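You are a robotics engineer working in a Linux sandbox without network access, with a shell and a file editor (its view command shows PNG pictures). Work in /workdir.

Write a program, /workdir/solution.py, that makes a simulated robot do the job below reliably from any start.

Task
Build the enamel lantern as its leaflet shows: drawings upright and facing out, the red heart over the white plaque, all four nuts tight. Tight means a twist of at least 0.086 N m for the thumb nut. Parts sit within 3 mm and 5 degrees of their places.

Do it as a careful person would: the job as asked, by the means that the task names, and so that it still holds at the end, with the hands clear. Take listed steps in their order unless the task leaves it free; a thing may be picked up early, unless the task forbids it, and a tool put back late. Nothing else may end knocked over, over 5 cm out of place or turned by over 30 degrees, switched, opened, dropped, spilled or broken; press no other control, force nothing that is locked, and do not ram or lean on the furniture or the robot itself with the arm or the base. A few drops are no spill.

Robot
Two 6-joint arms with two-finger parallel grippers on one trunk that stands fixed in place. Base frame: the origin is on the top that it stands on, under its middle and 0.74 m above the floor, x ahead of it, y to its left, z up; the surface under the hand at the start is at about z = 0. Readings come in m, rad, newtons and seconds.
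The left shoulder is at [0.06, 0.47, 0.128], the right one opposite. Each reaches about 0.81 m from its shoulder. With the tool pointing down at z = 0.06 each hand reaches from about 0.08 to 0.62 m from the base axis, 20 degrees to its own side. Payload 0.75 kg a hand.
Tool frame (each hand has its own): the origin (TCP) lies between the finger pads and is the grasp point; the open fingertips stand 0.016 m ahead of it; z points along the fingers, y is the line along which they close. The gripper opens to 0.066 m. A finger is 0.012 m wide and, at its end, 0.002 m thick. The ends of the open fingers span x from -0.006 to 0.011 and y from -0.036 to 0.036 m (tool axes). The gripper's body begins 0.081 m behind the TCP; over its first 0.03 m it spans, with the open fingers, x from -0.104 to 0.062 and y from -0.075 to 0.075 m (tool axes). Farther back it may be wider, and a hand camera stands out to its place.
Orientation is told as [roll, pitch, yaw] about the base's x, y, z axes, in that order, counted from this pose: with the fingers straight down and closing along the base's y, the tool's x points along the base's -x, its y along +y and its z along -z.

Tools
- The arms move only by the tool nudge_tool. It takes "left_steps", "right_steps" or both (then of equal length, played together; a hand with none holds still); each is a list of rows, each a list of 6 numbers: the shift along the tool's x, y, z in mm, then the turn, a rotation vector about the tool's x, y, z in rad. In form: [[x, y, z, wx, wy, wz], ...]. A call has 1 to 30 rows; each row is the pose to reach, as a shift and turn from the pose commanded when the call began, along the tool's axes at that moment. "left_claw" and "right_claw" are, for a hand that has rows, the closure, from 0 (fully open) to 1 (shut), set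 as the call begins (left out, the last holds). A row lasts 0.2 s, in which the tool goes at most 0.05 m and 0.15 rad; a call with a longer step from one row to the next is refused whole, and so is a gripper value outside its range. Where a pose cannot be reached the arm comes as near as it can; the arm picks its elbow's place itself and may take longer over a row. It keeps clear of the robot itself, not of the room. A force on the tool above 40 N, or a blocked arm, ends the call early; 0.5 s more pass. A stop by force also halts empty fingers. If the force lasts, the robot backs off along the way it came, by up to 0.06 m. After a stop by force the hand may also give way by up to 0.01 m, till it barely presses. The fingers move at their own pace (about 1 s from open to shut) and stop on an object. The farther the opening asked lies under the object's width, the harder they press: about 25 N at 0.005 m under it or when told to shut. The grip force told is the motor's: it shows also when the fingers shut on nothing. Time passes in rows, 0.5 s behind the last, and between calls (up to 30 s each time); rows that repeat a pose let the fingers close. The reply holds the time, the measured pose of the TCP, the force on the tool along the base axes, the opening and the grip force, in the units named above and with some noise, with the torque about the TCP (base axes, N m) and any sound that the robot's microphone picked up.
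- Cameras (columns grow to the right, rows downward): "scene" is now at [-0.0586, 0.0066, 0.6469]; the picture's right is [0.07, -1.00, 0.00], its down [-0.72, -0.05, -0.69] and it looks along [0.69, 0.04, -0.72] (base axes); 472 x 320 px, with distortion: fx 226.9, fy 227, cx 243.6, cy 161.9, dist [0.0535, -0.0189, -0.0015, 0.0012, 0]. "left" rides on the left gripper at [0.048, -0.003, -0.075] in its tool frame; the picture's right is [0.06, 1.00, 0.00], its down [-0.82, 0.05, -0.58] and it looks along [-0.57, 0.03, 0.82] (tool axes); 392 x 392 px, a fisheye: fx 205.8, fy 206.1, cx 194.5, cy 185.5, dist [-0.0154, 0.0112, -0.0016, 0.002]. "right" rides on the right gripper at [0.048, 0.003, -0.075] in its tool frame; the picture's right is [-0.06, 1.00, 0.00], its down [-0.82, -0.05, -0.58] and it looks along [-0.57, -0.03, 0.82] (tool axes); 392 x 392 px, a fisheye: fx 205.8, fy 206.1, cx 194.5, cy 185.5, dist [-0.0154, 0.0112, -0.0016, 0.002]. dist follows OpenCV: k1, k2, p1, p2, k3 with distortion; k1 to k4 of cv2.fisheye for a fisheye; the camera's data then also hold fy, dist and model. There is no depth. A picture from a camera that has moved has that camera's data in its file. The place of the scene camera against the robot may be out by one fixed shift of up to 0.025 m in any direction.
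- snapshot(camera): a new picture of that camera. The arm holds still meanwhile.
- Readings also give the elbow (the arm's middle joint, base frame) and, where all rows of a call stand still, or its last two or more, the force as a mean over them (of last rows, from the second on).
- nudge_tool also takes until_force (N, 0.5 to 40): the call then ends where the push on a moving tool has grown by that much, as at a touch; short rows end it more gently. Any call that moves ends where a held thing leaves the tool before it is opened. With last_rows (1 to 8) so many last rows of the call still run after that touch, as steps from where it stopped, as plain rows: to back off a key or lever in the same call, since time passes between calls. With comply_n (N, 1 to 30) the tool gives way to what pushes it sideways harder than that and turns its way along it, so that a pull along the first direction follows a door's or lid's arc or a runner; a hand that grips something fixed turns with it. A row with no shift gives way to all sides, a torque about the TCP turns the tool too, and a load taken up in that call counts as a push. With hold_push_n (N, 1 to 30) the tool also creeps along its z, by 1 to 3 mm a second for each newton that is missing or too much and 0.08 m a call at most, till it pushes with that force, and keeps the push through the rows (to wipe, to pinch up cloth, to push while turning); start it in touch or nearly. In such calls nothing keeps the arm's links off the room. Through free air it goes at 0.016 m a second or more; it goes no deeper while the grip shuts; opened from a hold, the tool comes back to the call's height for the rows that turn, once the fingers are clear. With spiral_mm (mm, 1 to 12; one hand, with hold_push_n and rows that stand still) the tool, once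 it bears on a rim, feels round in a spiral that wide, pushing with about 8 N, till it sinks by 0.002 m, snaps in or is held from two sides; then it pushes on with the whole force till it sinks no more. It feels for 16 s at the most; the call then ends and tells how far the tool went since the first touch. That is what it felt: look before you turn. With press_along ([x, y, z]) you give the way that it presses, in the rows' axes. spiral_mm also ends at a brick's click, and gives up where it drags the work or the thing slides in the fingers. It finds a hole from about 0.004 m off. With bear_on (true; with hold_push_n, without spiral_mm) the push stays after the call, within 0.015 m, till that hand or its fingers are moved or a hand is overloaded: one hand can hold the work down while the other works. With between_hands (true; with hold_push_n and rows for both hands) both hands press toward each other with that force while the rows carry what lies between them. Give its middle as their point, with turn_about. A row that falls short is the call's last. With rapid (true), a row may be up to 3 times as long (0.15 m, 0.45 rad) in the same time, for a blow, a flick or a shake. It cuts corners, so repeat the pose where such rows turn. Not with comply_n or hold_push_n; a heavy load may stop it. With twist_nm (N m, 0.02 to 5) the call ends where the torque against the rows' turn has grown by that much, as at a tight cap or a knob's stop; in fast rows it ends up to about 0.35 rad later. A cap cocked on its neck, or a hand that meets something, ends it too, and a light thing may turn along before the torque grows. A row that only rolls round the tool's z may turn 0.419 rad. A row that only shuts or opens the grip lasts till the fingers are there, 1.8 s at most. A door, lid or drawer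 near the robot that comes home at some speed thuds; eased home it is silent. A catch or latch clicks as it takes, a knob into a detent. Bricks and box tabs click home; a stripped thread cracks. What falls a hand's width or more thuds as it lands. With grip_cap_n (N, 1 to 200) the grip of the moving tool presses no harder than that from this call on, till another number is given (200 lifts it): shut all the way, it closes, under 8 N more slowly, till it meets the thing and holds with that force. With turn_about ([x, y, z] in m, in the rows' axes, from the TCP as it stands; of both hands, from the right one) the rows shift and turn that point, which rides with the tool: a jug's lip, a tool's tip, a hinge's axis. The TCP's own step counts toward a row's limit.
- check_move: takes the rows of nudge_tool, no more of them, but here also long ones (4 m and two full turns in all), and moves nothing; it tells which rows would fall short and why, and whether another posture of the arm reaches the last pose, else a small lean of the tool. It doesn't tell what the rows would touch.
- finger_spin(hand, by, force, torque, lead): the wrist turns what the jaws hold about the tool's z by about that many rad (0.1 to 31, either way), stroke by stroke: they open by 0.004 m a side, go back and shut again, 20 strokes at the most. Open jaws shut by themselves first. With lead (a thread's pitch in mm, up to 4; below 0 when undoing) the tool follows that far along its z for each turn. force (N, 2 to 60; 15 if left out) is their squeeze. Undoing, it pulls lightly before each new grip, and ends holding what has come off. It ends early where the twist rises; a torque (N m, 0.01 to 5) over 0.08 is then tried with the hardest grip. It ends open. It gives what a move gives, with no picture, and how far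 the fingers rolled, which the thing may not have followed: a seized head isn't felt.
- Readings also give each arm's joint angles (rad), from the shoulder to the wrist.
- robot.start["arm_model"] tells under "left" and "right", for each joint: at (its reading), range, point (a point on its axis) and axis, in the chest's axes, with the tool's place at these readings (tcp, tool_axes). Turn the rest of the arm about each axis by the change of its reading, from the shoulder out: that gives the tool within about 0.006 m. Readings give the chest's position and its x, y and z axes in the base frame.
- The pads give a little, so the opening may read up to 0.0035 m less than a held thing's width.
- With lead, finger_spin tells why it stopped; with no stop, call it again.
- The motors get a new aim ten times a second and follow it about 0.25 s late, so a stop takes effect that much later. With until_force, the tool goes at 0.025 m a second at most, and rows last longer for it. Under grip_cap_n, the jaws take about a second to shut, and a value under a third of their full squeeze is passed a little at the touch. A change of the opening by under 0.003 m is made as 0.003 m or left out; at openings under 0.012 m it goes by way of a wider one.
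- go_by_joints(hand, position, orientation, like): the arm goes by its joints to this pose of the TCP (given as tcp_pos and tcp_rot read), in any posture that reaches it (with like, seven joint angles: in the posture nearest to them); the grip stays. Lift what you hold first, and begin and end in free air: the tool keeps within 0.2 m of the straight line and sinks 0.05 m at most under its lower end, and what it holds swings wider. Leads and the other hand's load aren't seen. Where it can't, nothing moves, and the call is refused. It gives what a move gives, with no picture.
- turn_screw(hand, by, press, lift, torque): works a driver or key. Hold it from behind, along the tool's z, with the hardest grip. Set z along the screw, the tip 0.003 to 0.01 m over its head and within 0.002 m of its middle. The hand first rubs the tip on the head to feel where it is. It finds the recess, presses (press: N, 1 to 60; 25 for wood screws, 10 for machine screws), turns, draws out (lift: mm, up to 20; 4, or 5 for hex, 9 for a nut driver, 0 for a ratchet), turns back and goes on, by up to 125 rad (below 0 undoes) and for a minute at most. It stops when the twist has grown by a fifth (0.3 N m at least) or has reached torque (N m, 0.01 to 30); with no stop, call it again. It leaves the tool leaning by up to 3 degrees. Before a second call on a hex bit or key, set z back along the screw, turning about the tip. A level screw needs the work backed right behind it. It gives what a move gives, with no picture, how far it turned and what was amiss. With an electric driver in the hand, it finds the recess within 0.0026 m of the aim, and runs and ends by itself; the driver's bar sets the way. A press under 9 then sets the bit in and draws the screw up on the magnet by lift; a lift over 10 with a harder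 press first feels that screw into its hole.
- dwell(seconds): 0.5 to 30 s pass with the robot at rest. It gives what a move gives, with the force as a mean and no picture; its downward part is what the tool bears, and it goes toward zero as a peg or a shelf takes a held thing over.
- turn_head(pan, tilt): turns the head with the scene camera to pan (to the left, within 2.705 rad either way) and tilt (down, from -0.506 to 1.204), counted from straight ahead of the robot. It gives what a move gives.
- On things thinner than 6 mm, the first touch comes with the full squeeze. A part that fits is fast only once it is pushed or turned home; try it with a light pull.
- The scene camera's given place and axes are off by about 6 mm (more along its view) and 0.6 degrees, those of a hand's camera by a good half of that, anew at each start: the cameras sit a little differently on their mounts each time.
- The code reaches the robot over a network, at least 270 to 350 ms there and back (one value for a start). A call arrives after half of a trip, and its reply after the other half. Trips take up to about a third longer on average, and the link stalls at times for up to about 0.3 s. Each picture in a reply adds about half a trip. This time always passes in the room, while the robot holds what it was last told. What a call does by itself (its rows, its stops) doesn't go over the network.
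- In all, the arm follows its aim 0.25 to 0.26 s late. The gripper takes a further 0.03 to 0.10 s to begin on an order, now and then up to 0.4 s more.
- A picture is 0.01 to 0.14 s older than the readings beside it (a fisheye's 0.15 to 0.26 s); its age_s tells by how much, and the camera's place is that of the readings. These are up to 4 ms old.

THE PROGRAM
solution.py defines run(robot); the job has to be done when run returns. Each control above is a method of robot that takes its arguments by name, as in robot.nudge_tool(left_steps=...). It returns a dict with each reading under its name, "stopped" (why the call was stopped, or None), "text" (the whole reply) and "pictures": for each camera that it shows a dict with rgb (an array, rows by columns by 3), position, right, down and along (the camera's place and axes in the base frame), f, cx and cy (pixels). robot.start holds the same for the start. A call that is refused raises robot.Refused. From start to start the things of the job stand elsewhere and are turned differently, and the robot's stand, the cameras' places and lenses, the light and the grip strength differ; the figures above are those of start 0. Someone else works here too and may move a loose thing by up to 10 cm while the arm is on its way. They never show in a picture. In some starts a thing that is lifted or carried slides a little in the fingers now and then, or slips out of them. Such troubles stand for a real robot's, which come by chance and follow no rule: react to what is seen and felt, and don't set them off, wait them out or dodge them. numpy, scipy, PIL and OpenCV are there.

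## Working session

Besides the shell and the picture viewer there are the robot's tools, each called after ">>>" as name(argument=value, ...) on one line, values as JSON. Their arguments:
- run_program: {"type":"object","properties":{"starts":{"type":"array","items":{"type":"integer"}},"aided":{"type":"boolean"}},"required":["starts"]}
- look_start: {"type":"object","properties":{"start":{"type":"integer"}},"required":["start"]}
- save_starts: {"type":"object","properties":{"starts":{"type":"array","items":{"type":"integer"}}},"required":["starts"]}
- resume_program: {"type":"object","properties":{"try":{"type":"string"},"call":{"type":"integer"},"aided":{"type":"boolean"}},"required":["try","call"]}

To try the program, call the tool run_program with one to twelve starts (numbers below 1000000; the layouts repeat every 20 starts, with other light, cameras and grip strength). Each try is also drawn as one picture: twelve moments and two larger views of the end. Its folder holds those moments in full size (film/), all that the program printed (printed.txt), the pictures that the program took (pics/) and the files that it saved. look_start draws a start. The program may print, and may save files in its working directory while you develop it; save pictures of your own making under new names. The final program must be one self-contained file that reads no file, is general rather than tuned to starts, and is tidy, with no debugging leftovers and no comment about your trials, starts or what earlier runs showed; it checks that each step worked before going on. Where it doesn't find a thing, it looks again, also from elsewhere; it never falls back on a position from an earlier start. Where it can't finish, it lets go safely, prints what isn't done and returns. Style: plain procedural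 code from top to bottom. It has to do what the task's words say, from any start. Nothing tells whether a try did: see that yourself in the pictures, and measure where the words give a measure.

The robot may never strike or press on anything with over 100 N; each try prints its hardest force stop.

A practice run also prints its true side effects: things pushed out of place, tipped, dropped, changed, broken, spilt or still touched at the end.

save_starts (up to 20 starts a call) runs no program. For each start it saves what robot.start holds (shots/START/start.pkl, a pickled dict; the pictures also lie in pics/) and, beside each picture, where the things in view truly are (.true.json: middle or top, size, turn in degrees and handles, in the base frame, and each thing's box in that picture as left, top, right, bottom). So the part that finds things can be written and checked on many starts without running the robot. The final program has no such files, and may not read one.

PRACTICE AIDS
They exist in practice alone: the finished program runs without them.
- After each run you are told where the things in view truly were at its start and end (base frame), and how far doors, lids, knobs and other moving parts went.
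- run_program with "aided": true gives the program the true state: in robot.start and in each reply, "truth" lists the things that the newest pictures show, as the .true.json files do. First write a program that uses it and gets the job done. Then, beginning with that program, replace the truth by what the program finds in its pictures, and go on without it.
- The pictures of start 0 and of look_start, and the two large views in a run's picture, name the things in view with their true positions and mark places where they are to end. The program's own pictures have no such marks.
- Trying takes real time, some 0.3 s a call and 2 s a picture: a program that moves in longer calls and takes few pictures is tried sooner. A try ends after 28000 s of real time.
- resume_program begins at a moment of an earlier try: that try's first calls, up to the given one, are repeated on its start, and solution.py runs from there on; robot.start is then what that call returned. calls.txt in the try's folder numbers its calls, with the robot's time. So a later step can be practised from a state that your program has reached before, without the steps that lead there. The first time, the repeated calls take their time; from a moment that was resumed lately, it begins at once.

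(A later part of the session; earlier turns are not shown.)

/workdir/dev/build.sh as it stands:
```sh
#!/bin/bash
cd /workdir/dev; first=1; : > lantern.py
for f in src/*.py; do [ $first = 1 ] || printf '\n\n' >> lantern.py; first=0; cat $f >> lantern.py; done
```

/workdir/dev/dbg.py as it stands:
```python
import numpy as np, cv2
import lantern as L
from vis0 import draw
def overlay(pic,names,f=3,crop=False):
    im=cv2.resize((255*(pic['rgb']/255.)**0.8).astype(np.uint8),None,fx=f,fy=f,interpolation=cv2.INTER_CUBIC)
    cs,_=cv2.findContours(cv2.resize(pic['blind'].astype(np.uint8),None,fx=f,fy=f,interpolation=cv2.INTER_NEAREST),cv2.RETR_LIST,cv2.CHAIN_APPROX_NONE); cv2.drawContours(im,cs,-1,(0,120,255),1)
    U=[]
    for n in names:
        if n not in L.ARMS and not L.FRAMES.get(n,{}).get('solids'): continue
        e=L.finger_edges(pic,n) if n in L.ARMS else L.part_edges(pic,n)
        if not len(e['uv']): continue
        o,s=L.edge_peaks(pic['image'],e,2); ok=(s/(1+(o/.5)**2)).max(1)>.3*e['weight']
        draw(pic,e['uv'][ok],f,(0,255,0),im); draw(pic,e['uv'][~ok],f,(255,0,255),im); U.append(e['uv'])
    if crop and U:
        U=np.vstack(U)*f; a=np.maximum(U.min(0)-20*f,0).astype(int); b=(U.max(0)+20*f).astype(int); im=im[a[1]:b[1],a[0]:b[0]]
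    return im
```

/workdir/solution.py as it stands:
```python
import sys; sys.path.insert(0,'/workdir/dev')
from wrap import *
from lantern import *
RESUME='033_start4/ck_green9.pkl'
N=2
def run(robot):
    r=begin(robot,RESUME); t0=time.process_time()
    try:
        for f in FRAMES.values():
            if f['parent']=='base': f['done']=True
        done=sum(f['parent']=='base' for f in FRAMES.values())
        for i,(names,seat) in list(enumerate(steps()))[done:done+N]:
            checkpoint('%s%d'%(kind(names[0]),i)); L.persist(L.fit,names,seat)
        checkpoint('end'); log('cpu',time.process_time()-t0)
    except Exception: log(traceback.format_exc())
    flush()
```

```bash
cd /workdir; cat dev/wrap.py; cat dev/sol_full.py; cat dev/stat.py; cat dev/nutdips.py
```

```text
"""dev wrapper: logging, overlays, checkpoints"""
import sys,os,pickle,time,copy,glob,traceback
sys.path.insert(0,'/workdir/dev')
import numpy as np, cv2
import lantern as L
import dbg
np.set_printoptions(precision=1,suppress=True,linewidth=220)
NM={'base':'lantern base','frame':'top frame','post':'grooved post','cup':'candle cup','light':'tea light','nut':'thumb nut','dome':'copper dome','red':'red heart panel','blue':'blue flower panel','green':'green leaf panel','yellow':'yellow star panel'}
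G=dict(n=0,t=0,truth=None,pic=None,depth=0)
LOG=open('log.txt','w',buffering=1)
def log(*a): print('[%d %.0fs]'%(G['n'],G['t']),*[truth_err(['base']+x) if type(x)==list and x and type(x[0])==str else x for x in a],file=LOG)
L.log=log
class Proxy:
    def __init__(s,r): s._r=r; s.start=r.start; s.Refused=r.Refused
    def __getattr__(s,k):
        f=getattr(s._r,k)
        def g(**kw):
            flush(); r=f(**kw); G['n']+=1; G['t']=r.get('time_s',G['t'])
            if 'truth' in r: G['truth']=r['truth']
            x=[(a,r[a]) for a in r if 'reach' in a or 'sound' in a or 'heard' in a or 'left the' in a]
            if r.get('stopped') or x: log('!!',k,r.get('stopped'),x)
            if k not in('nudge_tool','snapshot'): log(k,kw,'\n'+'\n'.join(l for l in r['text'].split('\n') if not any(w in l for w in('chest','elbow','joint angles','head pan'))))
            return r
        return g
def state(): return dict(S={k:v for k,v in L.STATE.items() if k!='robot'},F=L.FRAMES,A=L.ARMS,E=L.SEATS,n=G['n'])
def restore(d,robot=None):
    L.STATE.clear(); L.STATE.update(d['S'],robot=robot); L.FRAMES.clear(); L.FRAMES.update(d['F']); L.ARMS.clear(); L.ARMS.update(d['A']); G['n']=d['n']; L.SEATS.update(d.get('E',{}))
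    for n,f in L.FRAMES.items():
        if f['solids']: f['solids']=L.RACKED[n] if n in L.RACKED and not f['parent'] else L.SHAPES[L.kind(n)]
def dump(obj,path):
    keep={n:f['solids'] for n,f in L.FRAMES.items()}
    for f in L.FRAMES.values(): f['solids']=[1] if f['solids'] else []
    pickle.dump(obj,open(path,'wb'))
    for n,f in L.FRAMES.items(): f['solids']=keep[n]
def flush():
    if G['pic'] is None: return
    pic,cam,sc=G['pic']; G['pic']=None
    log('pic',cam,' '.join('%s=%.2f'%(n.replace(' ','') if '+' not in n else 'lantern',v) for n,v in sc.items()))
    os.makedirs('ov',exist_ok=True); dump(dict(state(),cam=cam,pic=dict({k:v for k,v in pic.items() if k not in('image','blind','rgb')},png=cv2.imencode('.png',pic['rgb'])[1]),names=sorted(set('+'.join(sc).split('+'))-{''})),'ov/%03d.pkl'%G['n'])
def truth_err(names):
    out=[]; B=L.where('base')
    for n in names:
        if not L.known(n) or not G['truth']: continue
        p=L.where(n)[:3,3]; c=[t for t in G['truth'] if t['name']==NM[L.kind(n)]]
        if c:
            t=min(c,key=lambda t:L.norm(p[:2]-t['centre'][:2])); out.append('%s%s'%(n.replace(' ',''),np.r_[p[:2]-t['centre'][:2],p[2]-t['foot_top_z'][0]]*1000)+(str((t['centre'],t['foot_top_z'],t['yaw'],t['tilt'])) if len(names)<3 else ''))
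    return ' '.join(out)
_pic,_measure,_follow=L.picture,L.measure,L.follow
def picture(cam):
    p=_pic(cam); G['pic']=(p,cam,{}); return p
def measure(pic,*names,**k):
    s=_measure(pic,*names,**k)
    if G['pic'] and s>0: G['pic'][2]['+'.join(names)]=s
    return s
_fu=L.follow_up
def follow_up(pic,names,*a):
    s=_fu(pic,names,*a)
    if G['pic'] and s>0: G['pic'][2]['+'.join(names)]=s
    return s
L.follow_up=follow_up
def follow(hand,path,**k):
    goal=L.forward(hand,path[-1])[0]; r=_follow(hand,path,**k); a=L.ARMS[hand]; who=sys._getframe(1).f_code.co_name
    log(who,hand[0],len(path),'at',L.where(hand)[:3,3]*1000,'miss',L.difference(L.forward(hand,a['q'])[0],goal)[:3]*1000,'dq',(a['q']-path[-1])*1000,'F',np.array(L.STATE['reading'][hand+'_wrist_force']),'op %.1f'%(a['opening']*1000))
    return r
_centre=L.centre_on
def centre(hand,name):
    _centre(hand,name); log('true',truth_err(['base',name]))
L.picture,L.measure,L.follow,L.centre_on=picture,measure,follow,centre
def checkpoint(tag):
    flush(); log('CHECKPOINT',tag); dump(dict(state(),tag=tag,t=G['t']),'ck_%s.pkl'%tag.replace(' ',''))
def begin(robot,resume=None):
    r=Proxy(robot); G['truth']=robot.start.get('truth')
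    if resume and robot.start.get('time_s',1)>0.01: restore(pickle.load(open('/workdir/runs/'+resume,'rb')),r)
    else: L.set_up(r)
    return r
import sys; sys.path.insert(0,'/workdir/dev')
from wrap import *
def run(robot):
    r=Proxy(robot); G['truth']=robot.start.get('truth'); t0=time.process_time(); w0=time.time()
    persist=L.persist; count=[0]
    def logged(step,*a):
        if a: checkpoint('%s%d'%(L.kind(a[0][0]),count[0])); count[0]+=1; log('wall %.0f'%(time.time()-w0))
        return persist(step,*a)
    L.persist=logged
    try: L.run(r)
    except Exception: log(traceback.format_exc()); print(traceback.format_exc())
    checkpoint('end'); log('cpu',time.process_time()-t0,'wall',time.time()-w0)
import sys,re,glob,collections
for run in sorted(sum([glob.glob('/workdir/runs/'+p) for p in sys.argv[1:]],[]),key=lambda r:int(r.split('start')[1])):
    out=[];cur=None
    for l in open(run+'/log.txt'):
        m=re.search(r'CHECKPOINT ([a-z]+)',l)
        if m: cur=[m.group(1)[:2],0,0,'']; out.append(cur)
        elif cur:
            if 'line_up' in l: cur[1]+=1
            if 'NOT IN' in l: cur[3]+='n'
            if 'FAIL' in l: cur[3]+='F'
            if 'passed its limit' in l: cur[3]+='!'
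            if 'left the tool' in l: cur[3]+='L'
            if '] home' in l: cur[2]+=1
            if 'plan pass' in l: cur[3]+='p'
            if '] stroke' in l: cur[2]+=1
    print(run.split('/')[-1][4:],' '.join('%s%d%s%s'%(a,b,'h%d'%c if c>1 else '',d[:8]) for a,b,c,d in out[:-1]), re.search(r'^\[.*?\]',l).group(0) if l.startswith('[') else '')
import sys,re,glob,numpy as np
def vec(s): return np.array([float(x) for x in s.replace(',',' ').split()])
for run in sorted(glob.glob('/workdir/runs/'+sys.argv[1]),key=lambda r:int(r.split('start')[1])):
    L=open(run+'/log.txt').read().split('\n'); on=False; dips=[]; op=''
    for i,l in enumerate(L):
        if 'CHECKPOINT' in l: on='nut' in l; tag=l.split()[-1]; n=0
        if not on: continue
        if 'line_up' in l: m=re.search(r'line_up nut \d \[(.*?)\] sd \[(.*?)\]',l); lu=vec(m[1]); sd=vec(m[2]); n+=1
        if re.search(r'\] dip ',l): m=re.search(r'dip (\w) .*?at \[(.*?)\] miss \[(.*?)\].*op (\S+)',l); dips.append((m[1],vec(m[2]),vec(m[3]),m[4]))
        if re.search(r'\] settle ',l): m=re.search(r'at \[(.*?)\] miss \[(.*?)\].*op (\S+)',l); st=vec(m[1]); op=m[3]
        if 'dipped' in l: dp=float(l.split()[-1])
        if '] seen' in l:
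            m=re.search(r'seen (\w+) (\S+) \[(.*?)\] base\[(.*?)\].*?nut\d\[(.*?)\]\(\[(.*?)\]',l)
            if not m: print(l[:150]); continue
            d,u=dips[-2:]
            print(run.split('start')[1].rjust(2),l.split()[0][1:].rjust(4),tag,d[0],n,m[1][0],'lu',lu[:3],'op',op,d[3],u[3],'dipxy',(d[1]-st).round(1),'dp %.1f'%dp,'pull',(u[1]-d[1]).round(1),'est',vec(m[3])[:3],'err',(vec(m[5])-vec(m[4])).round(1),'z',vec(m[6])[2]); n=0
```

```bash
cd /workdir; ls runs | grep -E '^03[1-6]' | tr '\n' ' '; df -h /workdir | tail -1; du -sh runs; cd dev; bash build.sh; cp sol_full.py ../solution.py
```

```text
031_start8 032_start0 032_start1 032_start10 032_start11 032_start16 032_start17 032_start18 032_start19 032_start3 032_start5 032_start6 032_start7 033_start0 033_start1 033_start10 033_start12 033_start14 033_start16 033_start18 033_start2 033_start4 033_start5 033_start6 033_start9 034_start5 035_start11 035_start13 035_start15 035_start17 035_start19 035_start20 035_start24 035_start3 035_start30 035_start36 035_start7 035_start8 036_start19 /dev/vda        252G   13G   69G  16% /
11G	runs
```

>>> run_program(starts=[21,22,23,25,26,28,29,31,32,34,38,40], aided=true)

```text
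start 21: the program ran to its end; ended at 2372 s after 982 calls; force stops 0; side effects: none; picture: runs/038_start21/film.png
truly, at the start (base frame, m): lantern base middle [0.33, -0.04, 0.057], turned -90.0 degrees; candle cup middle [0.367, 0.073, 0.011], turned -74.0 degrees; tea light middle [0.355, 0.165, 0.015], turned 90.0 degrees; grooved post middle [0.44, 0.075, 0.058], turned -90.0 degrees; grooved post middle [0.44, 0.135, 0.058], turned -90.0 degrees; grooved post middle [0.44, 0.195, 0.058], turned -90.0 degrees; grooved post middle [0.44, 0.255, 0.058], turned -90.0 degrees; red heart panel middle [0.449, -0.28, 0.045], turned -90.0 degrees; yellow star panel middle [0.383, -0.18, 0.045], turned -90.0 degrees; green leaf panel middle [0.383, -0.28, 0.045], turned -90.0 degrees; blue flower panel middle [0.449, -0.18, 0.045], turned -90.0 degrees; top frame middle [0.28, -0.225, 0.019], turned -90.0 degrees; copper dome middle [0.248, 0.353, 0.018], turned -99.0 degrees; thumb nut middle [0.265, 0.075, 0.014], turned 90.0 degrees; thumb nut middle [0.265, 0.135, 0.014], turned 90.0 degrees; thumb nut middle [0.265, 0.195, 0.014], turned 90.0 degrees
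truly, at the end (base frame, m): lantern base middle [0.293, -0.024, 0.057], turned -95.0 degrees; grooved post middle [0.256, 0.021, 0.056], turned 174.0 degrees; grooved post middle [0.249, -0.061, 0.056], turned 175.0 degrees; grooved post middle [0.33, -0.068, 0.056], turned 175.0 degrees; red heart panel middle [0.252, -0.02, 0.059], turned -95.0 degrees; yellow star panel middle [0.289, -0.065, 0.059], turned -5.0 degrees; blue flower panel middle [0.297, 0.017, 0.059], turned 175.0 degrees; top frame middle [0.293, -0.023, 0.098], turned -95.0 degrees; copper dome middle [0.293, -0.024, 0.114], turned -133.0 degrees; thumb nut middle [0.33, -0.068, 0.11], turned -157.0 degrees; thumb nut middle [0.248, -0.061, 0.11], turned 175.0 degrees; thumb nut middle [0.338, 0.014, 0.11], turned -160.0 degrees; thumb nut middle [0.256, 0.021, 0.11], turned -14.0 degrees; panel holder middle [0.406, -0.232, 0.015], turned -91.0 degrees; post holder middle [0.438, 0.169, 0.021], turned -89.0 degrees; red towel middle [0.636, -0.43, 0.026], its own corners [[0.692, -0.519, 0.001], [0.582, -0.44, 0.001], [0.701, -0.396, 0.001], [0.604, -0.496, 0.018]], 16% lying open
the yellow would not go down
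The lantern is built.

start 22: the program ran to its end; ended at 2199 s after 932 calls; force stops 0; side effects: none; picture: runs/038_start22/film.png
truly, at the start (base frame, m): lantern base middle [0.243, -0.037, 0.057], turned -91.0 degrees; candle cup middle [0.264, 0.088, 0.011], turned 89.0 degrees; tea light middle [0.241, 0.168, 0.015], turned -64.0 degrees; grooved post middle [0.354, 0.077, 0.058], turned -91.0 degrees; grooved post middle [0.354, 0.137, 0.058], turned -91.0 degrees; grooved post middle [0.355, 0.197, 0.058], turned -91.0 degrees; grooved post middle [0.356, 0.257, 0.058], turned -91.0 degrees; red heart panel middle [0.359, -0.278, 0.045], turned -91.0 degrees; yellow star panel middle [0.294, -0.177, 0.045], turned -91.0 degrees; green leaf panel middle [0.293, -0.277, 0.045], turned -91.0 degrees; blue flower panel middle [0.36, -0.178, 0.045], turned -91.0 degrees; top frame middle [0.191, -0.221, 0.019], turned -91.0 degrees; copper dome middle [0.232, 0.27, 0.024], turned -14.0 degrees; thumb nut middle [0.179, 0.079, 0.014], turned 89.0 degrees; thumb nut middle [0.179, 0.139, 0.014], turned 89.0 degrees; thumb nut middle [0.18, 0.199, 0.014], turned 89.0 degrees
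truly, at the end (base frame, m): lantern base middle [0.243, -0.028, 0.057], turned -100.0 degrees; grooved post middle [0.21, 0.019, 0.056], turned -100.0 degrees; grooved post middle [0.196, -0.062, 0.056], turned -100.0 degrees; grooved post middle [0.277, -0.075, 0.056], turned 170.0 degrees; red heart panel middle [0.204, -0.021, 0.059], turned -100.0 degrees; top frame middle [0.244, -0.028, 0.098], turned -100.0 degrees; copper dome middle [0.244, -0.029, 0.114], turned -21.0 degrees; thumb nut middle [0.277, -0.075, 0.11], turned -170.0 degrees; thumb nut middle [0.196, -0.061, 0.11], turned 179.0 degrees; thumb nut middle [0.291, 0.005, 0.11], turned -139.0 degrees; thumb nut middle [0.21, 0.02, 0.11], turned 15.0 degrees; red towel middle [0.536, -0.43, 0.026], its own corners [[0.592, -0.519, 0.001], [0.482, -0.44, 0.001], [0.601, -0.396, 0.001], [0.504, -0.496, 0.018]], 16% lying open; panel holder middle [0.32, -0.227, 0.015], turned -90.0 degrees; post holder middle [0.355, 0.168, 0.021], turned -90.0 degrees
the dome is not where it was
The lantern is built.

start 23: the program ran to its end; ended at 771 s after 308 calls; force stops 0; side effects: none; picture: runs/038_start23/film.png
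truly, at the start (base frame, m): lantern base middle [0.288, -0.007, 0.057], turned -88.0 degrees; candle cup middle [0.309, 0.1, 0.011], turned -97.0 degrees; tea light middle [0.31, 0.17, 0.015], turned 42.0 degrees; grooved post middle [0.394, 0.112, 0.058], turned -88.0 degrees; grooved post middle [0.391, 0.172, 0.058], turned -88.0 degrees; grooved post middle [0.389, 0.232, 0.058], turned -88.0 degrees; grooved post middle [0.386, 0.292, 0.058], turned -88.0 degrees; red heart panel middle [0.417, -0.242, 0.045], turned -88.0 degrees; yellow star panel middle [0.347, -0.145, 0.045], turned -88.0 degrees; green leaf panel middle [0.351, -0.245, 0.045], turned -88.0 degrees; blue flower panel middle [0.413, -0.143, 0.045], turned -88.0 degrees; top frame middle [0.246, -0.194, 0.019], turned -88.0 degrees; copper dome middle [0.413, 0.412, 0.018], turned 114.0 degrees; thumb nut middle [0.219, 0.105, 0.014], turned 92.0 degrees; thumb nut middle [0.216, 0.165, 0.014], turned 92.0 degrees; thumb nut middle [0.223, 0.234, 0.014], turned 51.0 degrees
truly, at the end (base frame, m): lantern base middle [0.288, -0.006, 0.057], turned -88.0 degrees; candle cup middle [0.289, -0.006, 0.027], turned -154.0 degrees; tea light middle [0.289, -0.006, 0.032], turned -2.0 degrees; grooved post middle [0.246, 0.034, 0.057], turned -88.0 degrees; grooved post middle [0.328, 0.037, 0.057], turned -88.0 degrees; grooved post middle [0.249, -0.048, 0.057], turned -177.0 degrees; grooved post middle [0.331, -0.045, 0.057], turned -178.0 degrees; red heart panel middle [0.415, -0.243, 0.045], turned -87.0 degrees; yellow star panel middle [0.376, -0.146, 0.025], turned -86.0 degrees; green leaf panel middle [0.349, -0.246, 0.045], turned -87.0 degrees; blue flower panel middle [0.414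, -0.143, 0.045], turned -87.0 degrees; top frame middle [0.246, -0.194, 0.019], turned -88.0 degrees; copper dome middle [0.413, 0.412, 0.018], turned 114.0 degrees; thumb nut middle [0.219, 0.105, 0.014], turned 92.0 degrees; thumb nut middle [0.216, 0.165, 0.014], turned 92.0 degrees; thumb nut middle [0.223, 0.234, 0.014], turned 51.0 degrees
the yellow is no longer in the right hand
the yellow is not where it was
the yellow is not where it was
the yellow is no longer in the right hand
the yellow is no longer in the right hand
the yellow is not where it was
the yellow is not where it was
giving up
Not done: yellow, red, blue, green, frame, nut, nut, nut, nut, dome

start 25: the program ran to its end; ended at 2358 s after 996 calls; force stops 0; side effects: none; picture: runs/038_start25/film.png
truly, at the start (base frame, m): lantern base middle [0.234, 0.003, 0.057], turned -88.0 degrees; candle cup middle [0.251, 0.128, 0.011], turned 92.0 degrees; tea light middle [0.272, 0.207, 0.015], turned 100.0 degrees; grooved post middle [0.341, 0.121, 0.058], turned -88.0 degrees; grooved post middle [0.339, 0.181, 0.058], turned -88.0 degrees; grooved post middle [0.338, 0.241, 0.058], turned -88.0 degrees; grooved post middle [0.336, 0.301, 0.058], turned -88.0 degrees; red heart panel middle [0.359, -0.234, 0.045], turned -88.0 degrees; yellow star panel middle [0.29, -0.136, 0.045], turned -88.0 degrees; green leaf panel middle [0.293, -0.235, 0.045], turned -88.0 degrees; blue flower panel middle [0.356, -0.134, 0.045], turned -88.0 degrees; top frame middle [0.189, -0.183, 0.019], turned -88.0 degrees; copper dome middle [0.349, 0.4, 0.018], turned -86.0 degrees; thumb nut middle [0.166, 0.116, 0.014], turned 92.0 degrees; thumb nut middle [0.164, 0.176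, 0.014], turned 92.0 degrees; thumb nut middle [0.213, 0.214, 0.014], turned 87.0 degrees
truly, at the end (base frame, m): lantern base middle [0.24, 0.007, 0.057], turned -91.0 degrees; grooved post middle [0.2, 0.049, 0.056], turned -92.0 degrees; grooved post middle [0.199, -0.034, 0.056], turned -91.0 degrees; grooved post middle [0.281, -0.035, 0.056], turned 179.0 degrees; red heart panel middle [0.2, 0.007, 0.059], turned -91.0 degrees; yellow star panel middle [0.24, -0.035, 0.059], turned -1.0 degrees; blue flower panel middle [0.242, 0.047, 0.059], turned 178.0 degrees; top frame middle [0.24, 0.007, 0.098], turned -92.0 degrees; copper dome middle [0.241, 0.006, 0.114], turned -133.0 degrees; thumb nut middle [0.28, -0.035, 0.11], turned 28.0 degrees; thumb nut middle [0.198, -0.033, 0.11], turned -143.0 degrees; thumb nut middle [0.282, 0.047, 0.11], turned 180.0 degrees; thumb nut middle [0.2, 0.049, 0.11], turned 78.0 degrees; red towel middle [0.536, -0.38, 0.026], its own corners [[0.592, -0.469, 0.001], [0.482, -0.39, 0.001], [0.601, -0.346, 0.001], [0.504, -0.446, 0.018]], 16% lying open; post holder middle [0.339, 0.21, 0.021], turned -87.0 degrees; panel holder middle [0.323, -0.186, 0.015], turned -89.0 degrees
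the right arm was stopped on its way
The lantern is built.

start 26: the program ran to its end; ended at 1263 s after 524 calls; force stops 0; side effects: none; picture: runs/038_start26/film.png
truly, at the start (base frame, m): lantern base middle [0.339, -0.051, 0.057], turned -91.0 degrees; candle cup middle [0.362, 0.073, 0.011], turned 89.0 degrees; tea light middle [0.351, 0.17, 0.015], turned 7.0 degrees; grooved post middle [0.452, 0.061, 0.058], turned -91.0 degrees; grooved post middle [0.454, 0.121, 0.058], turned -91.0 degrees; grooved post middle [0.455, 0.181, 0.058], turned -91.0 degrees; grooved post middle [0.457, 0.241, 0.058], turned -91.0 degrees; red heart panel middle [0.451, -0.294, 0.045], turned -91.0 degrees; yellow star panel middle [0.388, -0.193, 0.045], turned -91.0 degrees; green leaf panel middle [0.385, -0.293, 0.045], turned -91.0 degrees; blue flower panel middle [0.454, -0.194, 0.045], turned -91.0 degrees; top frame middle [0.284, -0.235, 0.019], turned -91.0 degrees; copper dome middle [0.362, 0.339, 0.018], turned 151.0 degrees; thumb nut middle [0.277, 0.065, 0.014], turned 89.0 degrees; thumb nut middle [0.279, 0.125, 0.014], turned 89.0 degrees; thumb nut middle [0.28, 0.185, 0.014], turned 89.0 degrees
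truly, at the end (base frame, m): lantern base middle [0.302, -0.033, 0.057], turned -93.0 degrees; tea light middle [0.301, -0.033, 0.032], turned -44.0 degrees; grooved post middle [0.264, 0.011, 0.057], turned 177.0 degrees; grooved post middle [0.346, 0.006, 0.057], turned 177.0 degrees; grooved post middle [0.258, -0.071, 0.057], turned 178.0 degrees; grooved post middle [0.341, -0.076, 0.057], turned 176.0 degrees; red heart panel middle [0.261, -0.03, 0.059], turned -93.0 degrees; yellow star panel middle [0.3, -0.073, 0.059], turned -3.0 degrees; green leaf panel middle [0.344, -0.034, 0.059], turned 87.0 degrees; blue flower panel middle [0.305, 0.009, 0.059], turned 176.0 degrees; top frame middle [0.288, -0.204, 0.019], turned -95.0 degrees; copper dome middle [0.362, 0.339, 0.018], turned 151.0 degrees; thumb nut middle [0.277, 0.066, 0.014], turned 89.0 degrees; thumb nut middle [0.279, 0.126, 0.014], turned 89.0 degrees; thumb nut middle [0.28, 0.186, 0.014], turned 89.0 degrees; thumb nut middle [0.264, 0.29, 0.014], turned 104.0 degrees
the frame is no longer in the right hand
the frame is not where it was
the frame is not where it was
the frame is not where it was
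the frame is not where it was
the frame is not where it was
the frame is not where it was
giving up
Not done: frame, nut, nut, nut, nut, dome

start 28: the program ran to its end; ended at 2392 s after 1007 calls; force stops 0; side effects: none; picture: runs/038_start28/film.png
truly, at the start (base frame, m): lantern base middle [0.237, -0.045, 0.057], turned -89.0 degrees; candle cup middle [0.255, 0.08, 0.011], turned 91.0 degrees; tea light middle [0.238, 0.189, 0.015], turned 11.0 degrees; grooved post middle [0.345, 0.071, 0.058], turned -89.0 degrees; grooved post middle [0.345, 0.131, 0.058], turned -89.0 degrees; grooved post middle [0.344, 0.191, 0.058], turned -89.0 degrees; grooved post middle [0.343, 0.251, 0.058], turned -89.0 degrees; red heart panel middle [0.358, -0.284, 0.045], turned -89.0 degrees; yellow star panel middle [0.291, -0.184, 0.045], turned -89.0 degrees; green leaf panel middle [0.292, -0.284, 0.045], turned -89.0 degrees; blue flower panel middle [0.357, -0.184, 0.045], turned -89.0 degrees; top frame middle [0.189, -0.231, 0.019], turned -89.0 degrees; copper dome middle [0.162, 0.351, 0.018], turned -40.0 degrees; thumb nut middle [0.17, 0.069, 0.014], turned 91.0 degrees; thumb nut middle [0.17, 0.129, 0.014], turned 91.0 degrees; thumb nut middle [0.286, 0.17, 0.014], turned 158.0 degrees
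truly, at the end (base frame, m): lantern base middle [0.229, -0.043, 0.057], turned -97.0 degrees; grooved post middle [0.194, 0.003, 0.056], turned -96.0 degrees; grooved post middle [0.184, -0.079, 0.056], turned 173.0 degrees; grooved post middle [0.265, -0.088, 0.056], turned 173.0 degrees; red heart panel middle [0.189, -0.038, 0.059], turned -97.0 degrees; yellow star panel middle [0.225, -0.083, 0.059], turned -6.0 degrees; top frame middle [0.229, -0.042, 0.098], turned -97.0 degrees; copper dome middle [0.23, -0.043, 0.114], turned -62.0 degrees; thumb nut middle [0.265, -0.088, 0.11], turned -162.0 degrees; thumb nut middle [0.184, -0.078, 0.11], turned 179.0 degrees; thumb nut middle [0.275, -0.007, 0.11], turned -106.0 degrees; thumb nut middle [0.194, 0.003, 0.11], turned -174.0 degrees; red towel middle [0.536, -0.43, 0.026], its own corners [[0.592, -0.519, 0.001], [0.482, -0.44, 0.001], [0.601, -0.396, 0.001], [0.504, -0.496, 0.018]], 16% lying open; panel holder middle [0.321, -0.234, 0.015], turned -89.0 degrees; post holder middle [0.345, 0.161, 0.021], turned -89.0 degrees
the cup would not enter its seat
the left hand cannot reach [ 0.2 -0.   0.1]
the left hand cannot reach [ 0.2 -0.   0.1]
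The lantern is built.

start 29: the program ran to its end; ended at 2362 s after 997 calls; force stops 0; side effects: none; picture: runs/038_start29/film.png
truly, at the start (base frame, m): lantern base middle [0.18, 0.01, 0.057], turned -90.0 degrees; candle cup middle [0.218, 0.141, 0.011], turned -150.0 degrees; tea light middle [0.205, 0.215, 0.015], turned 90.0 degrees; grooved post middle [0.29, 0.125, 0.058], turned -90.0 degrees; grooved post middle [0.29, 0.185, 0.058], turned -90.0 degrees; grooved post middle [0.29, 0.245, 0.058], turned -90.0 degrees; grooved post middle [0.29, 0.305, 0.058], turned -90.0 degrees; red heart panel middle [0.299, -0.23, 0.045], turned -90.0 degrees; yellow star panel middle [0.233, -0.13, 0.045], turned -90.0 degrees; green leaf panel middle [0.233, -0.23, 0.045], turned -90.0 degrees; blue flower panel middle [0.299, -0.13, 0.045], turned -90.0 degrees; top frame middle [0.13, -0.175, 0.019], turned -90.0 degrees; copper dome middle [0.304, 0.395, 0.018], turned 147.0 degrees; thumb nut middle [0.115, 0.125, 0.014], turned 90.0 degrees; thumb nut middle [0.115, 0.185, 0.014], turned 90.0 degrees; thumb nut middle [0.115, 0.245, 0.014], turned 90.0 degrees
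truly, at the end (base frame, m): lantern base middle [0.181, 0.022, 0.057], turned -87.0 degrees; grooved post middle [0.138, 0.061, 0.056], turned -87.0 degrees; grooved post middle [0.143, -0.02, 0.056], turned -87.0 degrees; grooved post middle [0.224, -0.016, 0.056], turned -177.0 degrees; red heart panel middle [0.14, 0.02, 0.059], turned -87.0 degrees; yellow star panel middle [0.183, -0.018, 0.059], turned 3.0 degrees; blue flower panel middle [0.179, 0.063, 0.059], turned -177.0 degrees; top frame middle [0.181, 0.023, 0.098], turned -87.0 degrees; copper dome middle [0.182, 0.022, 0.114], turned 90.0 degrees; thumb nut middle [0.224, -0.017, 0.11], turned 85.0 degrees; thumb nut middle [0.142, -0.021, 0.11], turned -139.0 degrees; thumb nut middle [0.22, 0.065, 0.11], turned -115.0 degrees; thumb nut middle [0.138, 0.061, 0.11], turned -47.0 degrees; red towel middle [0.486, -0.38, 0.026], its own corners [[0.542, -0.469, 0.001], [0.432, -0.39, 0.001], [0.551, -0.346, 0.001], [0.455, -0.446, 0.018]], 16% lying open; post holder middle [0.292, 0.213, 0.021], turned -90.0 degrees; panel holder middle [0.26, -0.182, 0.015], turned -90.0 degrees
the right arm was stopped on its way
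The lantern is built.

start 31: the program ran to its end; ended at 2311 s after 943 calls; force stops 0; side effects: none; picture: runs/038_start31/film.png
truly, at the start (base frame, m): lantern base middle [0.33, -0.04, 0.057], turned -90.0 degrees; candle cup middle [0.357, 0.091, 0.011], turned 107.0 degrees; tea light middle [0.35, 0.201, 0.015], turned -39.0 degrees; grooved post middle [0.44, 0.075, 0.058], turned -90.0 degrees; grooved post middle [0.44, 0.135, 0.058], turned -90.0 degrees; grooved post middle [0.44, 0.195, 0.058], turned -90.0 degrees; grooved post middle [0.44, 0.255, 0.058], turned -90.0 degrees; red heart panel middle [0.449, -0.28, 0.045], turned -90.0 degrees; yellow star panel middle [0.383, -0.18, 0.045], turned -90.0 degrees; green leaf panel middle [0.383, -0.28, 0.045], turned -90.0 degrees; blue flower panel middle [0.449, -0.18, 0.045], turned -90.0 degrees; top frame middle [0.28, -0.225, 0.019], turned -90.0 degrees; copper dome middle [0.413, 0.35, 0.018], turned 104.0 degrees; thumb nut middle [0.265, 0.075, 0.014], turned 90.0 degrees; thumb nut middle [0.265, 0.135, 0.014], turned 90.0 degrees; thumb nut middle [0.265, 0.195, 0.014], turned 90.0 degrees
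truly, at the end (base frame, m): lantern base middle [0.292, -0.016, 0.057], turned -97.0 degrees; grooved post middle [0.256, 0.03, 0.056], turned -96.0 degrees; grooved post middle [0.247, -0.052, 0.056], turned 173.0 degrees; grooved post middle [0.328, -0.061, 0.056], turned 173.0 degrees; red heart panel middle [0.252, -0.01, 0.059], turned -96.0 degrees; yellow star panel middle [0.287, -0.056, 0.059], turned -7.0 degrees; blue flower panel middle [0.297, 0.026, 0.059], turned 174.0 degrees; top frame middle [0.292, -0.015, 0.098], turned -97.0 degrees; copper dome middle [0.292, -0.015, 0.114], turned 53.0 degrees; thumb nut middle [0.328, -0.061, 0.11], turned -164.0 degrees; thumb nut middle [0.246, -0.052, 0.11], turned 174.0 degrees; thumb nut middle [0.337, 0.02, 0.11], turned -134.0 degrees; thumb nut middle [0.256, 0.03, 0.11], turned -73.0 degrees; panel holder middle [0.412, -0.23, 0.015], turned -90.0 degrees; post holder middle [0.439, 0.168, 0.021], turned -89.0 degrees; red towel middle [0.636, -0.43, 0.026], its own corners [[0.692, -0.519, 0.001], [0.582, -0.44, 0.001], [0.701, -0.396, 0.001], [0.604, -0.496, 0.018]], 16% lying open
The lantern is built.

start 32: the program ran to its end; ended at 2254 s after 919 calls; force stops 0; side effects: none; picture: runs/038_start32/film.png
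truly, at the start (base frame, m): lantern base middle [0.23, -0.04, 0.057], turned -90.0 degrees; candle cup middle [0.228, 0.079, 0.011], turned -73.0 degrees; tea light middle [0.24, 0.161, 0.015], turned 86.0 degrees; grooved post middle [0.34, 0.075, 0.058], turned -90.0 degrees; grooved post middle [0.34, 0.135, 0.058], turned -90.0 degrees; grooved post middle [0.34, 0.195, 0.058], turned -90.0 degrees; grooved post middle [0.34, 0.255, 0.058], turned -90.0 degrees; red heart panel middle [0.349, -0.28, 0.045], turned -90.0 degrees; yellow star panel middle [0.283, -0.18, 0.045], turned -90.0 degrees; green leaf panel middle [0.283, -0.28, 0.045], turned -90.0 degrees; blue flower panel middle [0.349, -0.18, 0.045], turned -90.0 degrees; top frame middle [0.18, -0.225, 0.019], turned -90.0 degrees; copper dome middle [0.153, 0.349, 0.018], turned 138.0 degrees; thumb nut middle [0.165, 0.075, 0.014], turned 90.0 degrees; thumb nut middle [0.248, 0.218, 0.014], turned -68.0 degrees; thumb nut middle [0.165, 0.195, 0.014], turned 90.0 degrees
truly, at the end (base frame, m): lantern base middle [0.23, -0.038, 0.057], turned -95.0 degrees; grooved post middle [0.192, 0.007, 0.056], turned -95.0 degrees; grooved post middle [0.275, 0.0, 0.056], turned -95.0 degrees; grooved post middle [0.186, -0.075, 0.056], turned -95.0 degrees; grooved post middle [0.268, -0.082, 0.056], turned -96.0 degrees; red heart panel middle [0.19, -0.034, 0.059], turned -94.0 degrees; yellow star panel middle [0.227, -0.078, 0.059], turned -5.0 degrees; blue flower panel middle [0.235, 0.003, 0.059], turned 176.0 degrees; top frame middle [0.23, -0.037, 0.098], turned -95.0 degrees; copper dome middle [0.23, -0.037, 0.114], turned 118.0 degrees; thumb nut middle [0.268, -0.082, 0.11], turned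 -168.0 degrees; thumb nut middle [0.275, 0.0, 0.11], turned 53.0 degrees; thumb nut middle [0.186, -0.075, 0.11], turned 170.0 degrees; thumb nut middle [0.193, 0.007, 0.11], turned 74.0 degrees; red towel middle [0.536, -0.43, 0.026], its own corners [[0.592, -0.519, 0.001], [0.482, -0.44, 0.001], [0.601, -0.396, 0.001], [0.504, -0.496, 0.018]], 16% lying open; panel holder middle [0.308, -0.23, 0.015], turned -90.0 degrees
The lantern is built.

start 34: the program ran to its end; ended at 2136 s after 891 calls; force stops 0; side effects: none; picture: runs/038_start34/film.png
truly, at the start (base frame, m): lantern base middle [0.289, -0.007, 0.057], turned -90.0 degrees; candle cup middle [0.291, 0.095, 0.011], turned 43.0 degrees; tea light middle [0.28, 0.212, 0.015], turned -87.0 degrees; grooved post middle [0.398, 0.109, 0.058], turned -90.0 degrees; grooved post middle [0.398, 0.169, 0.058], turned -90.0 degrees; grooved post middle [0.398, 0.229, 0.058], turned -90.0 degrees; grooved post middle [0.397, 0.289, 0.058], turned -90.0 degrees; red heart panel middle [0.409, -0.246, 0.045], turned -90.0 degrees; yellow star panel middle [0.342, -0.146, 0.045], turned -90.0 degrees; green leaf panel middle [0.343, -0.246, 0.045], turned -90.0 degrees; blue flower panel middle [0.408, -0.146, 0.045], turned -90.0 degrees; top frame middle [0.24, -0.192, 0.019], turned -90.0 degrees; copper dome middle [0.178, 0.294, 0.024], turned 48.0 degrees; thumb nut middle [0.223, 0.108, 0.014], turned 90.0 degrees; thumb nut middle [0.223, 0.168, 0.014], turned 90.0 degrees; thumb nut middle [0.332, 0.172, 0.014], turned 41.0 degrees
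truly, at the end (base frame, m): lantern base middle [0.286, -0.003, 0.057], turned -96.0 degrees; grooved post middle [0.25, 0.042, 0.056], turned -95.0 degrees; grooved post middle [0.242, -0.04, 0.056], turned 174.0 degrees; grooved post middle [0.324, -0.048, 0.056], turned 174.0 degrees; red heart panel middle [0.246, 0.0, 0.059], turned -96.0 degrees; yellow star panel middle [0.283, -0.044, 0.059], turned -5.0 degrees; blue flower panel middle [0.291, 0.037, 0.059], turned 174.0 degrees; top frame middle [0.286, -0.003, 0.098], turned -96.0 degrees; copper dome middle [0.287, -0.004, 0.114], turned 28.0 degrees; thumb nut middle [0.323, -0.048, 0.11], turned 59.0 degrees; thumb nut middle [0.242, -0.04, 0.11], turned -131.0 degrees; thumb nut middle [0.331, 0.034, 0.11], turned 175.0 degrees; thumb nut middle [0.25, 0.042, 0.11], turned 1.0 degrees; post holder middle [0.398, 0.199, 0.021], turned -89.0 degrees; red towel middle [0.586, -0.38, 0.026], its own corners [[0.642, -0.469, 0.001], [0.532, -0.39, 0.001], [0.651, -0.346, 0.001], [0.554, -0.446, 0.018]], 16% lying open; panel holder middle [0.366, -0.198, 0.015], turned -91.0 degrees
The lantern is built.

start 38: the program ran to its end; ended at 2312 s after 972 calls; force stops 0; side effects: none; picture: runs/038_start38/film.png
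truly, at the start (base frame, m): lantern base middle [0.23, 0.01, 0.057], turned -90.0 degrees; candle cup middle [0.229, 0.108, 0.011], turned 80.0 degrees; tea light middle [0.262, 0.241, 0.015], turned -129.0 degrees; grooved post middle [0.34, 0.125, 0.058], turned -90.0 degrees; grooved post middle [0.34, 0.185, 0.058], turned -90.0 degrees; grooved post middle [0.34, 0.245, 0.058], turned -90.0 degrees; grooved post middle [0.34, 0.305, 0.058], turned -90.0 degrees; red heart panel middle [0.349, -0.23, 0.045], turned -90.0 degrees; yellow star panel middle [0.283, -0.13, 0.045], turned -90.0 degrees; green leaf panel middle [0.283, -0.23, 0.045], turned -90.0 degrees; blue flower panel middle [0.349, -0.13, 0.045], turned -90.0 degrees; top frame middle [0.18, -0.175, 0.019], turned -90.0 degrees; copper dome middle [0.132, 0.337, 0.023], turned -98.0 degrees; thumb nut middle [0.165, 0.125, 0.014], turned 90.0 degrees; thumb nut middle [0.165, 0.185, 0.014], turned 90.0 degrees; thumb nut middle [0.262, 0.174, 0.014], turned -112.0 degrees
truly, at the end (base frame, m): lantern base middle [0.229, 0.02, 0.057], turned -90.0 degrees; grooved post middle [0.188, 0.061, 0.056], turned -90.0 degrees; grooved post middle [0.188, -0.021, 0.056], turned -180.0 degrees; grooved post middle [0.27, -0.021, 0.056], turned -180.0 degrees; red heart panel middle [0.188, 0.02, 0.059], turned -90.0 degrees; yellow star panel middle [0.229, -0.021, 0.059], turned 0.0 degrees; top frame middle [0.228, 0.02, 0.098], turned -90.0 degrees; copper dome middle [0.229, 0.019, 0.114], turned -113.0 degrees; thumb nut middle [0.27, -0.021, 0.11], turned 83.0 degrees; thumb nut middle [0.27, 0.061, 0.11], turned -129.0 degrees; thumb nut middle [0.188, -0.021, 0.11], turned 9.0 degrees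; thumb nut middle [0.188, 0.061, 0.11], turned 3.0 degrees; red towel middle [0.536, -0.38, 0.026], its own corners [[0.592, -0.469, 0.001], [0.482, -0.39, 0.001], [0.601, -0.346, 0.001], [0.505, -0.446, 0.018]], 16% lying open; post holder middle [0.341, 0.216, 0.021], turned -90.0 degrees; panel holder middle [0.31, -0.182, 0.015], turned -89.0 degrees
The lantern is built.

start 40: the program ran to its end; ended at 2286 s after 955 calls; force stops 0; side effects: none; picture: runs/038_start40/film.png
truly, at the start (base frame, m): lantern base middle [0.33, 0.01, 0.057], turned -90.0 degrees; candle cup middle [0.35, 0.135, 0.011], turned 90.0 degrees; tea light middle [0.355, 0.215, 0.015], turned 90.0 degrees; grooved post middle [0.44, 0.125, 0.058], turned -90.0 degrees; grooved post middle [0.44, 0.185, 0.058], turned -90.0 degrees; grooved post middle [0.44, 0.245, 0.058], turned -90.0 degrees; grooved post middle [0.44, 0.305, 0.058], turned -90.0 degrees; red heart panel middle [0.449, -0.23, 0.045], turned -90.0 degrees; yellow star panel middle [0.383, -0.13, 0.045], turned -90.0 degrees; green leaf panel middle [0.383, -0.23, 0.045], turned -90.0 degrees; blue flower panel middle [0.449, -0.13, 0.045], turned -90.0 degrees; top frame middle [0.28, -0.175, 0.019], turned -90.0 degrees; copper dome middle [0.35, 0.3, 0.024], turned 90.0 degrees; thumb nut middle [0.265, 0.125, 0.014], turned 90.0 degrees; thumb nut middle [0.265, 0.185, 0.014], turned 90.0 degrees; thumb nut middle [0.265, 0.245, 0.014], turned 90.0 degrees
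truly, at the end (base frame, m): lantern base middle [0.296, -0.001, 0.057], turned -96.0 degrees; grooved post middle [0.26, 0.044, 0.056], turned 175.0 degrees; grooved post middle [0.252, -0.037, 0.056], turned 174.0 degrees; grooved post middle [0.333, -0.045, 0.056], turned 174.0 degrees; red heart panel middle [0.256, 0.003, 0.059], turned -96.0 degrees; yellow star panel middle [0.293, -0.041, 0.059], turned -5.0 degrees; blue flower panel middle [0.301, 0.04, 0.059], turned 175.0 degrees; top frame middle [0.296, 0.0, 0.098], turned -96.0 degrees; copper dome middle [0.297, -0.001, 0.114], turned 54.0 degrees; thumb nut middle [0.333, -0.046, 0.11], turned 172.0 degrees; thumb nut middle [0.251, -0.038, 0.11], turned -146.0 degrees; thumb nut middle [0.341, 0.036, 0.11], turned -154.0 degrees; thumb nut middle [0.259, 0.044, 0.11], turned 16.0 degrees; post holder middle [0.44, 0.214, 0.021], turned -90.0 degrees; panel holder middle [0.406, -0.182, 0.015], turned -92.0 degrees; red towel middle [0.636, -0.38, 0.026], its own corners [[0.692, -0.469, 0.001], [0.582, -0.39, 0.001], [0.701, -0.346, 0.001], [0.605, -0.446, 0.018]], 16% lying open
The lantern is built.
```

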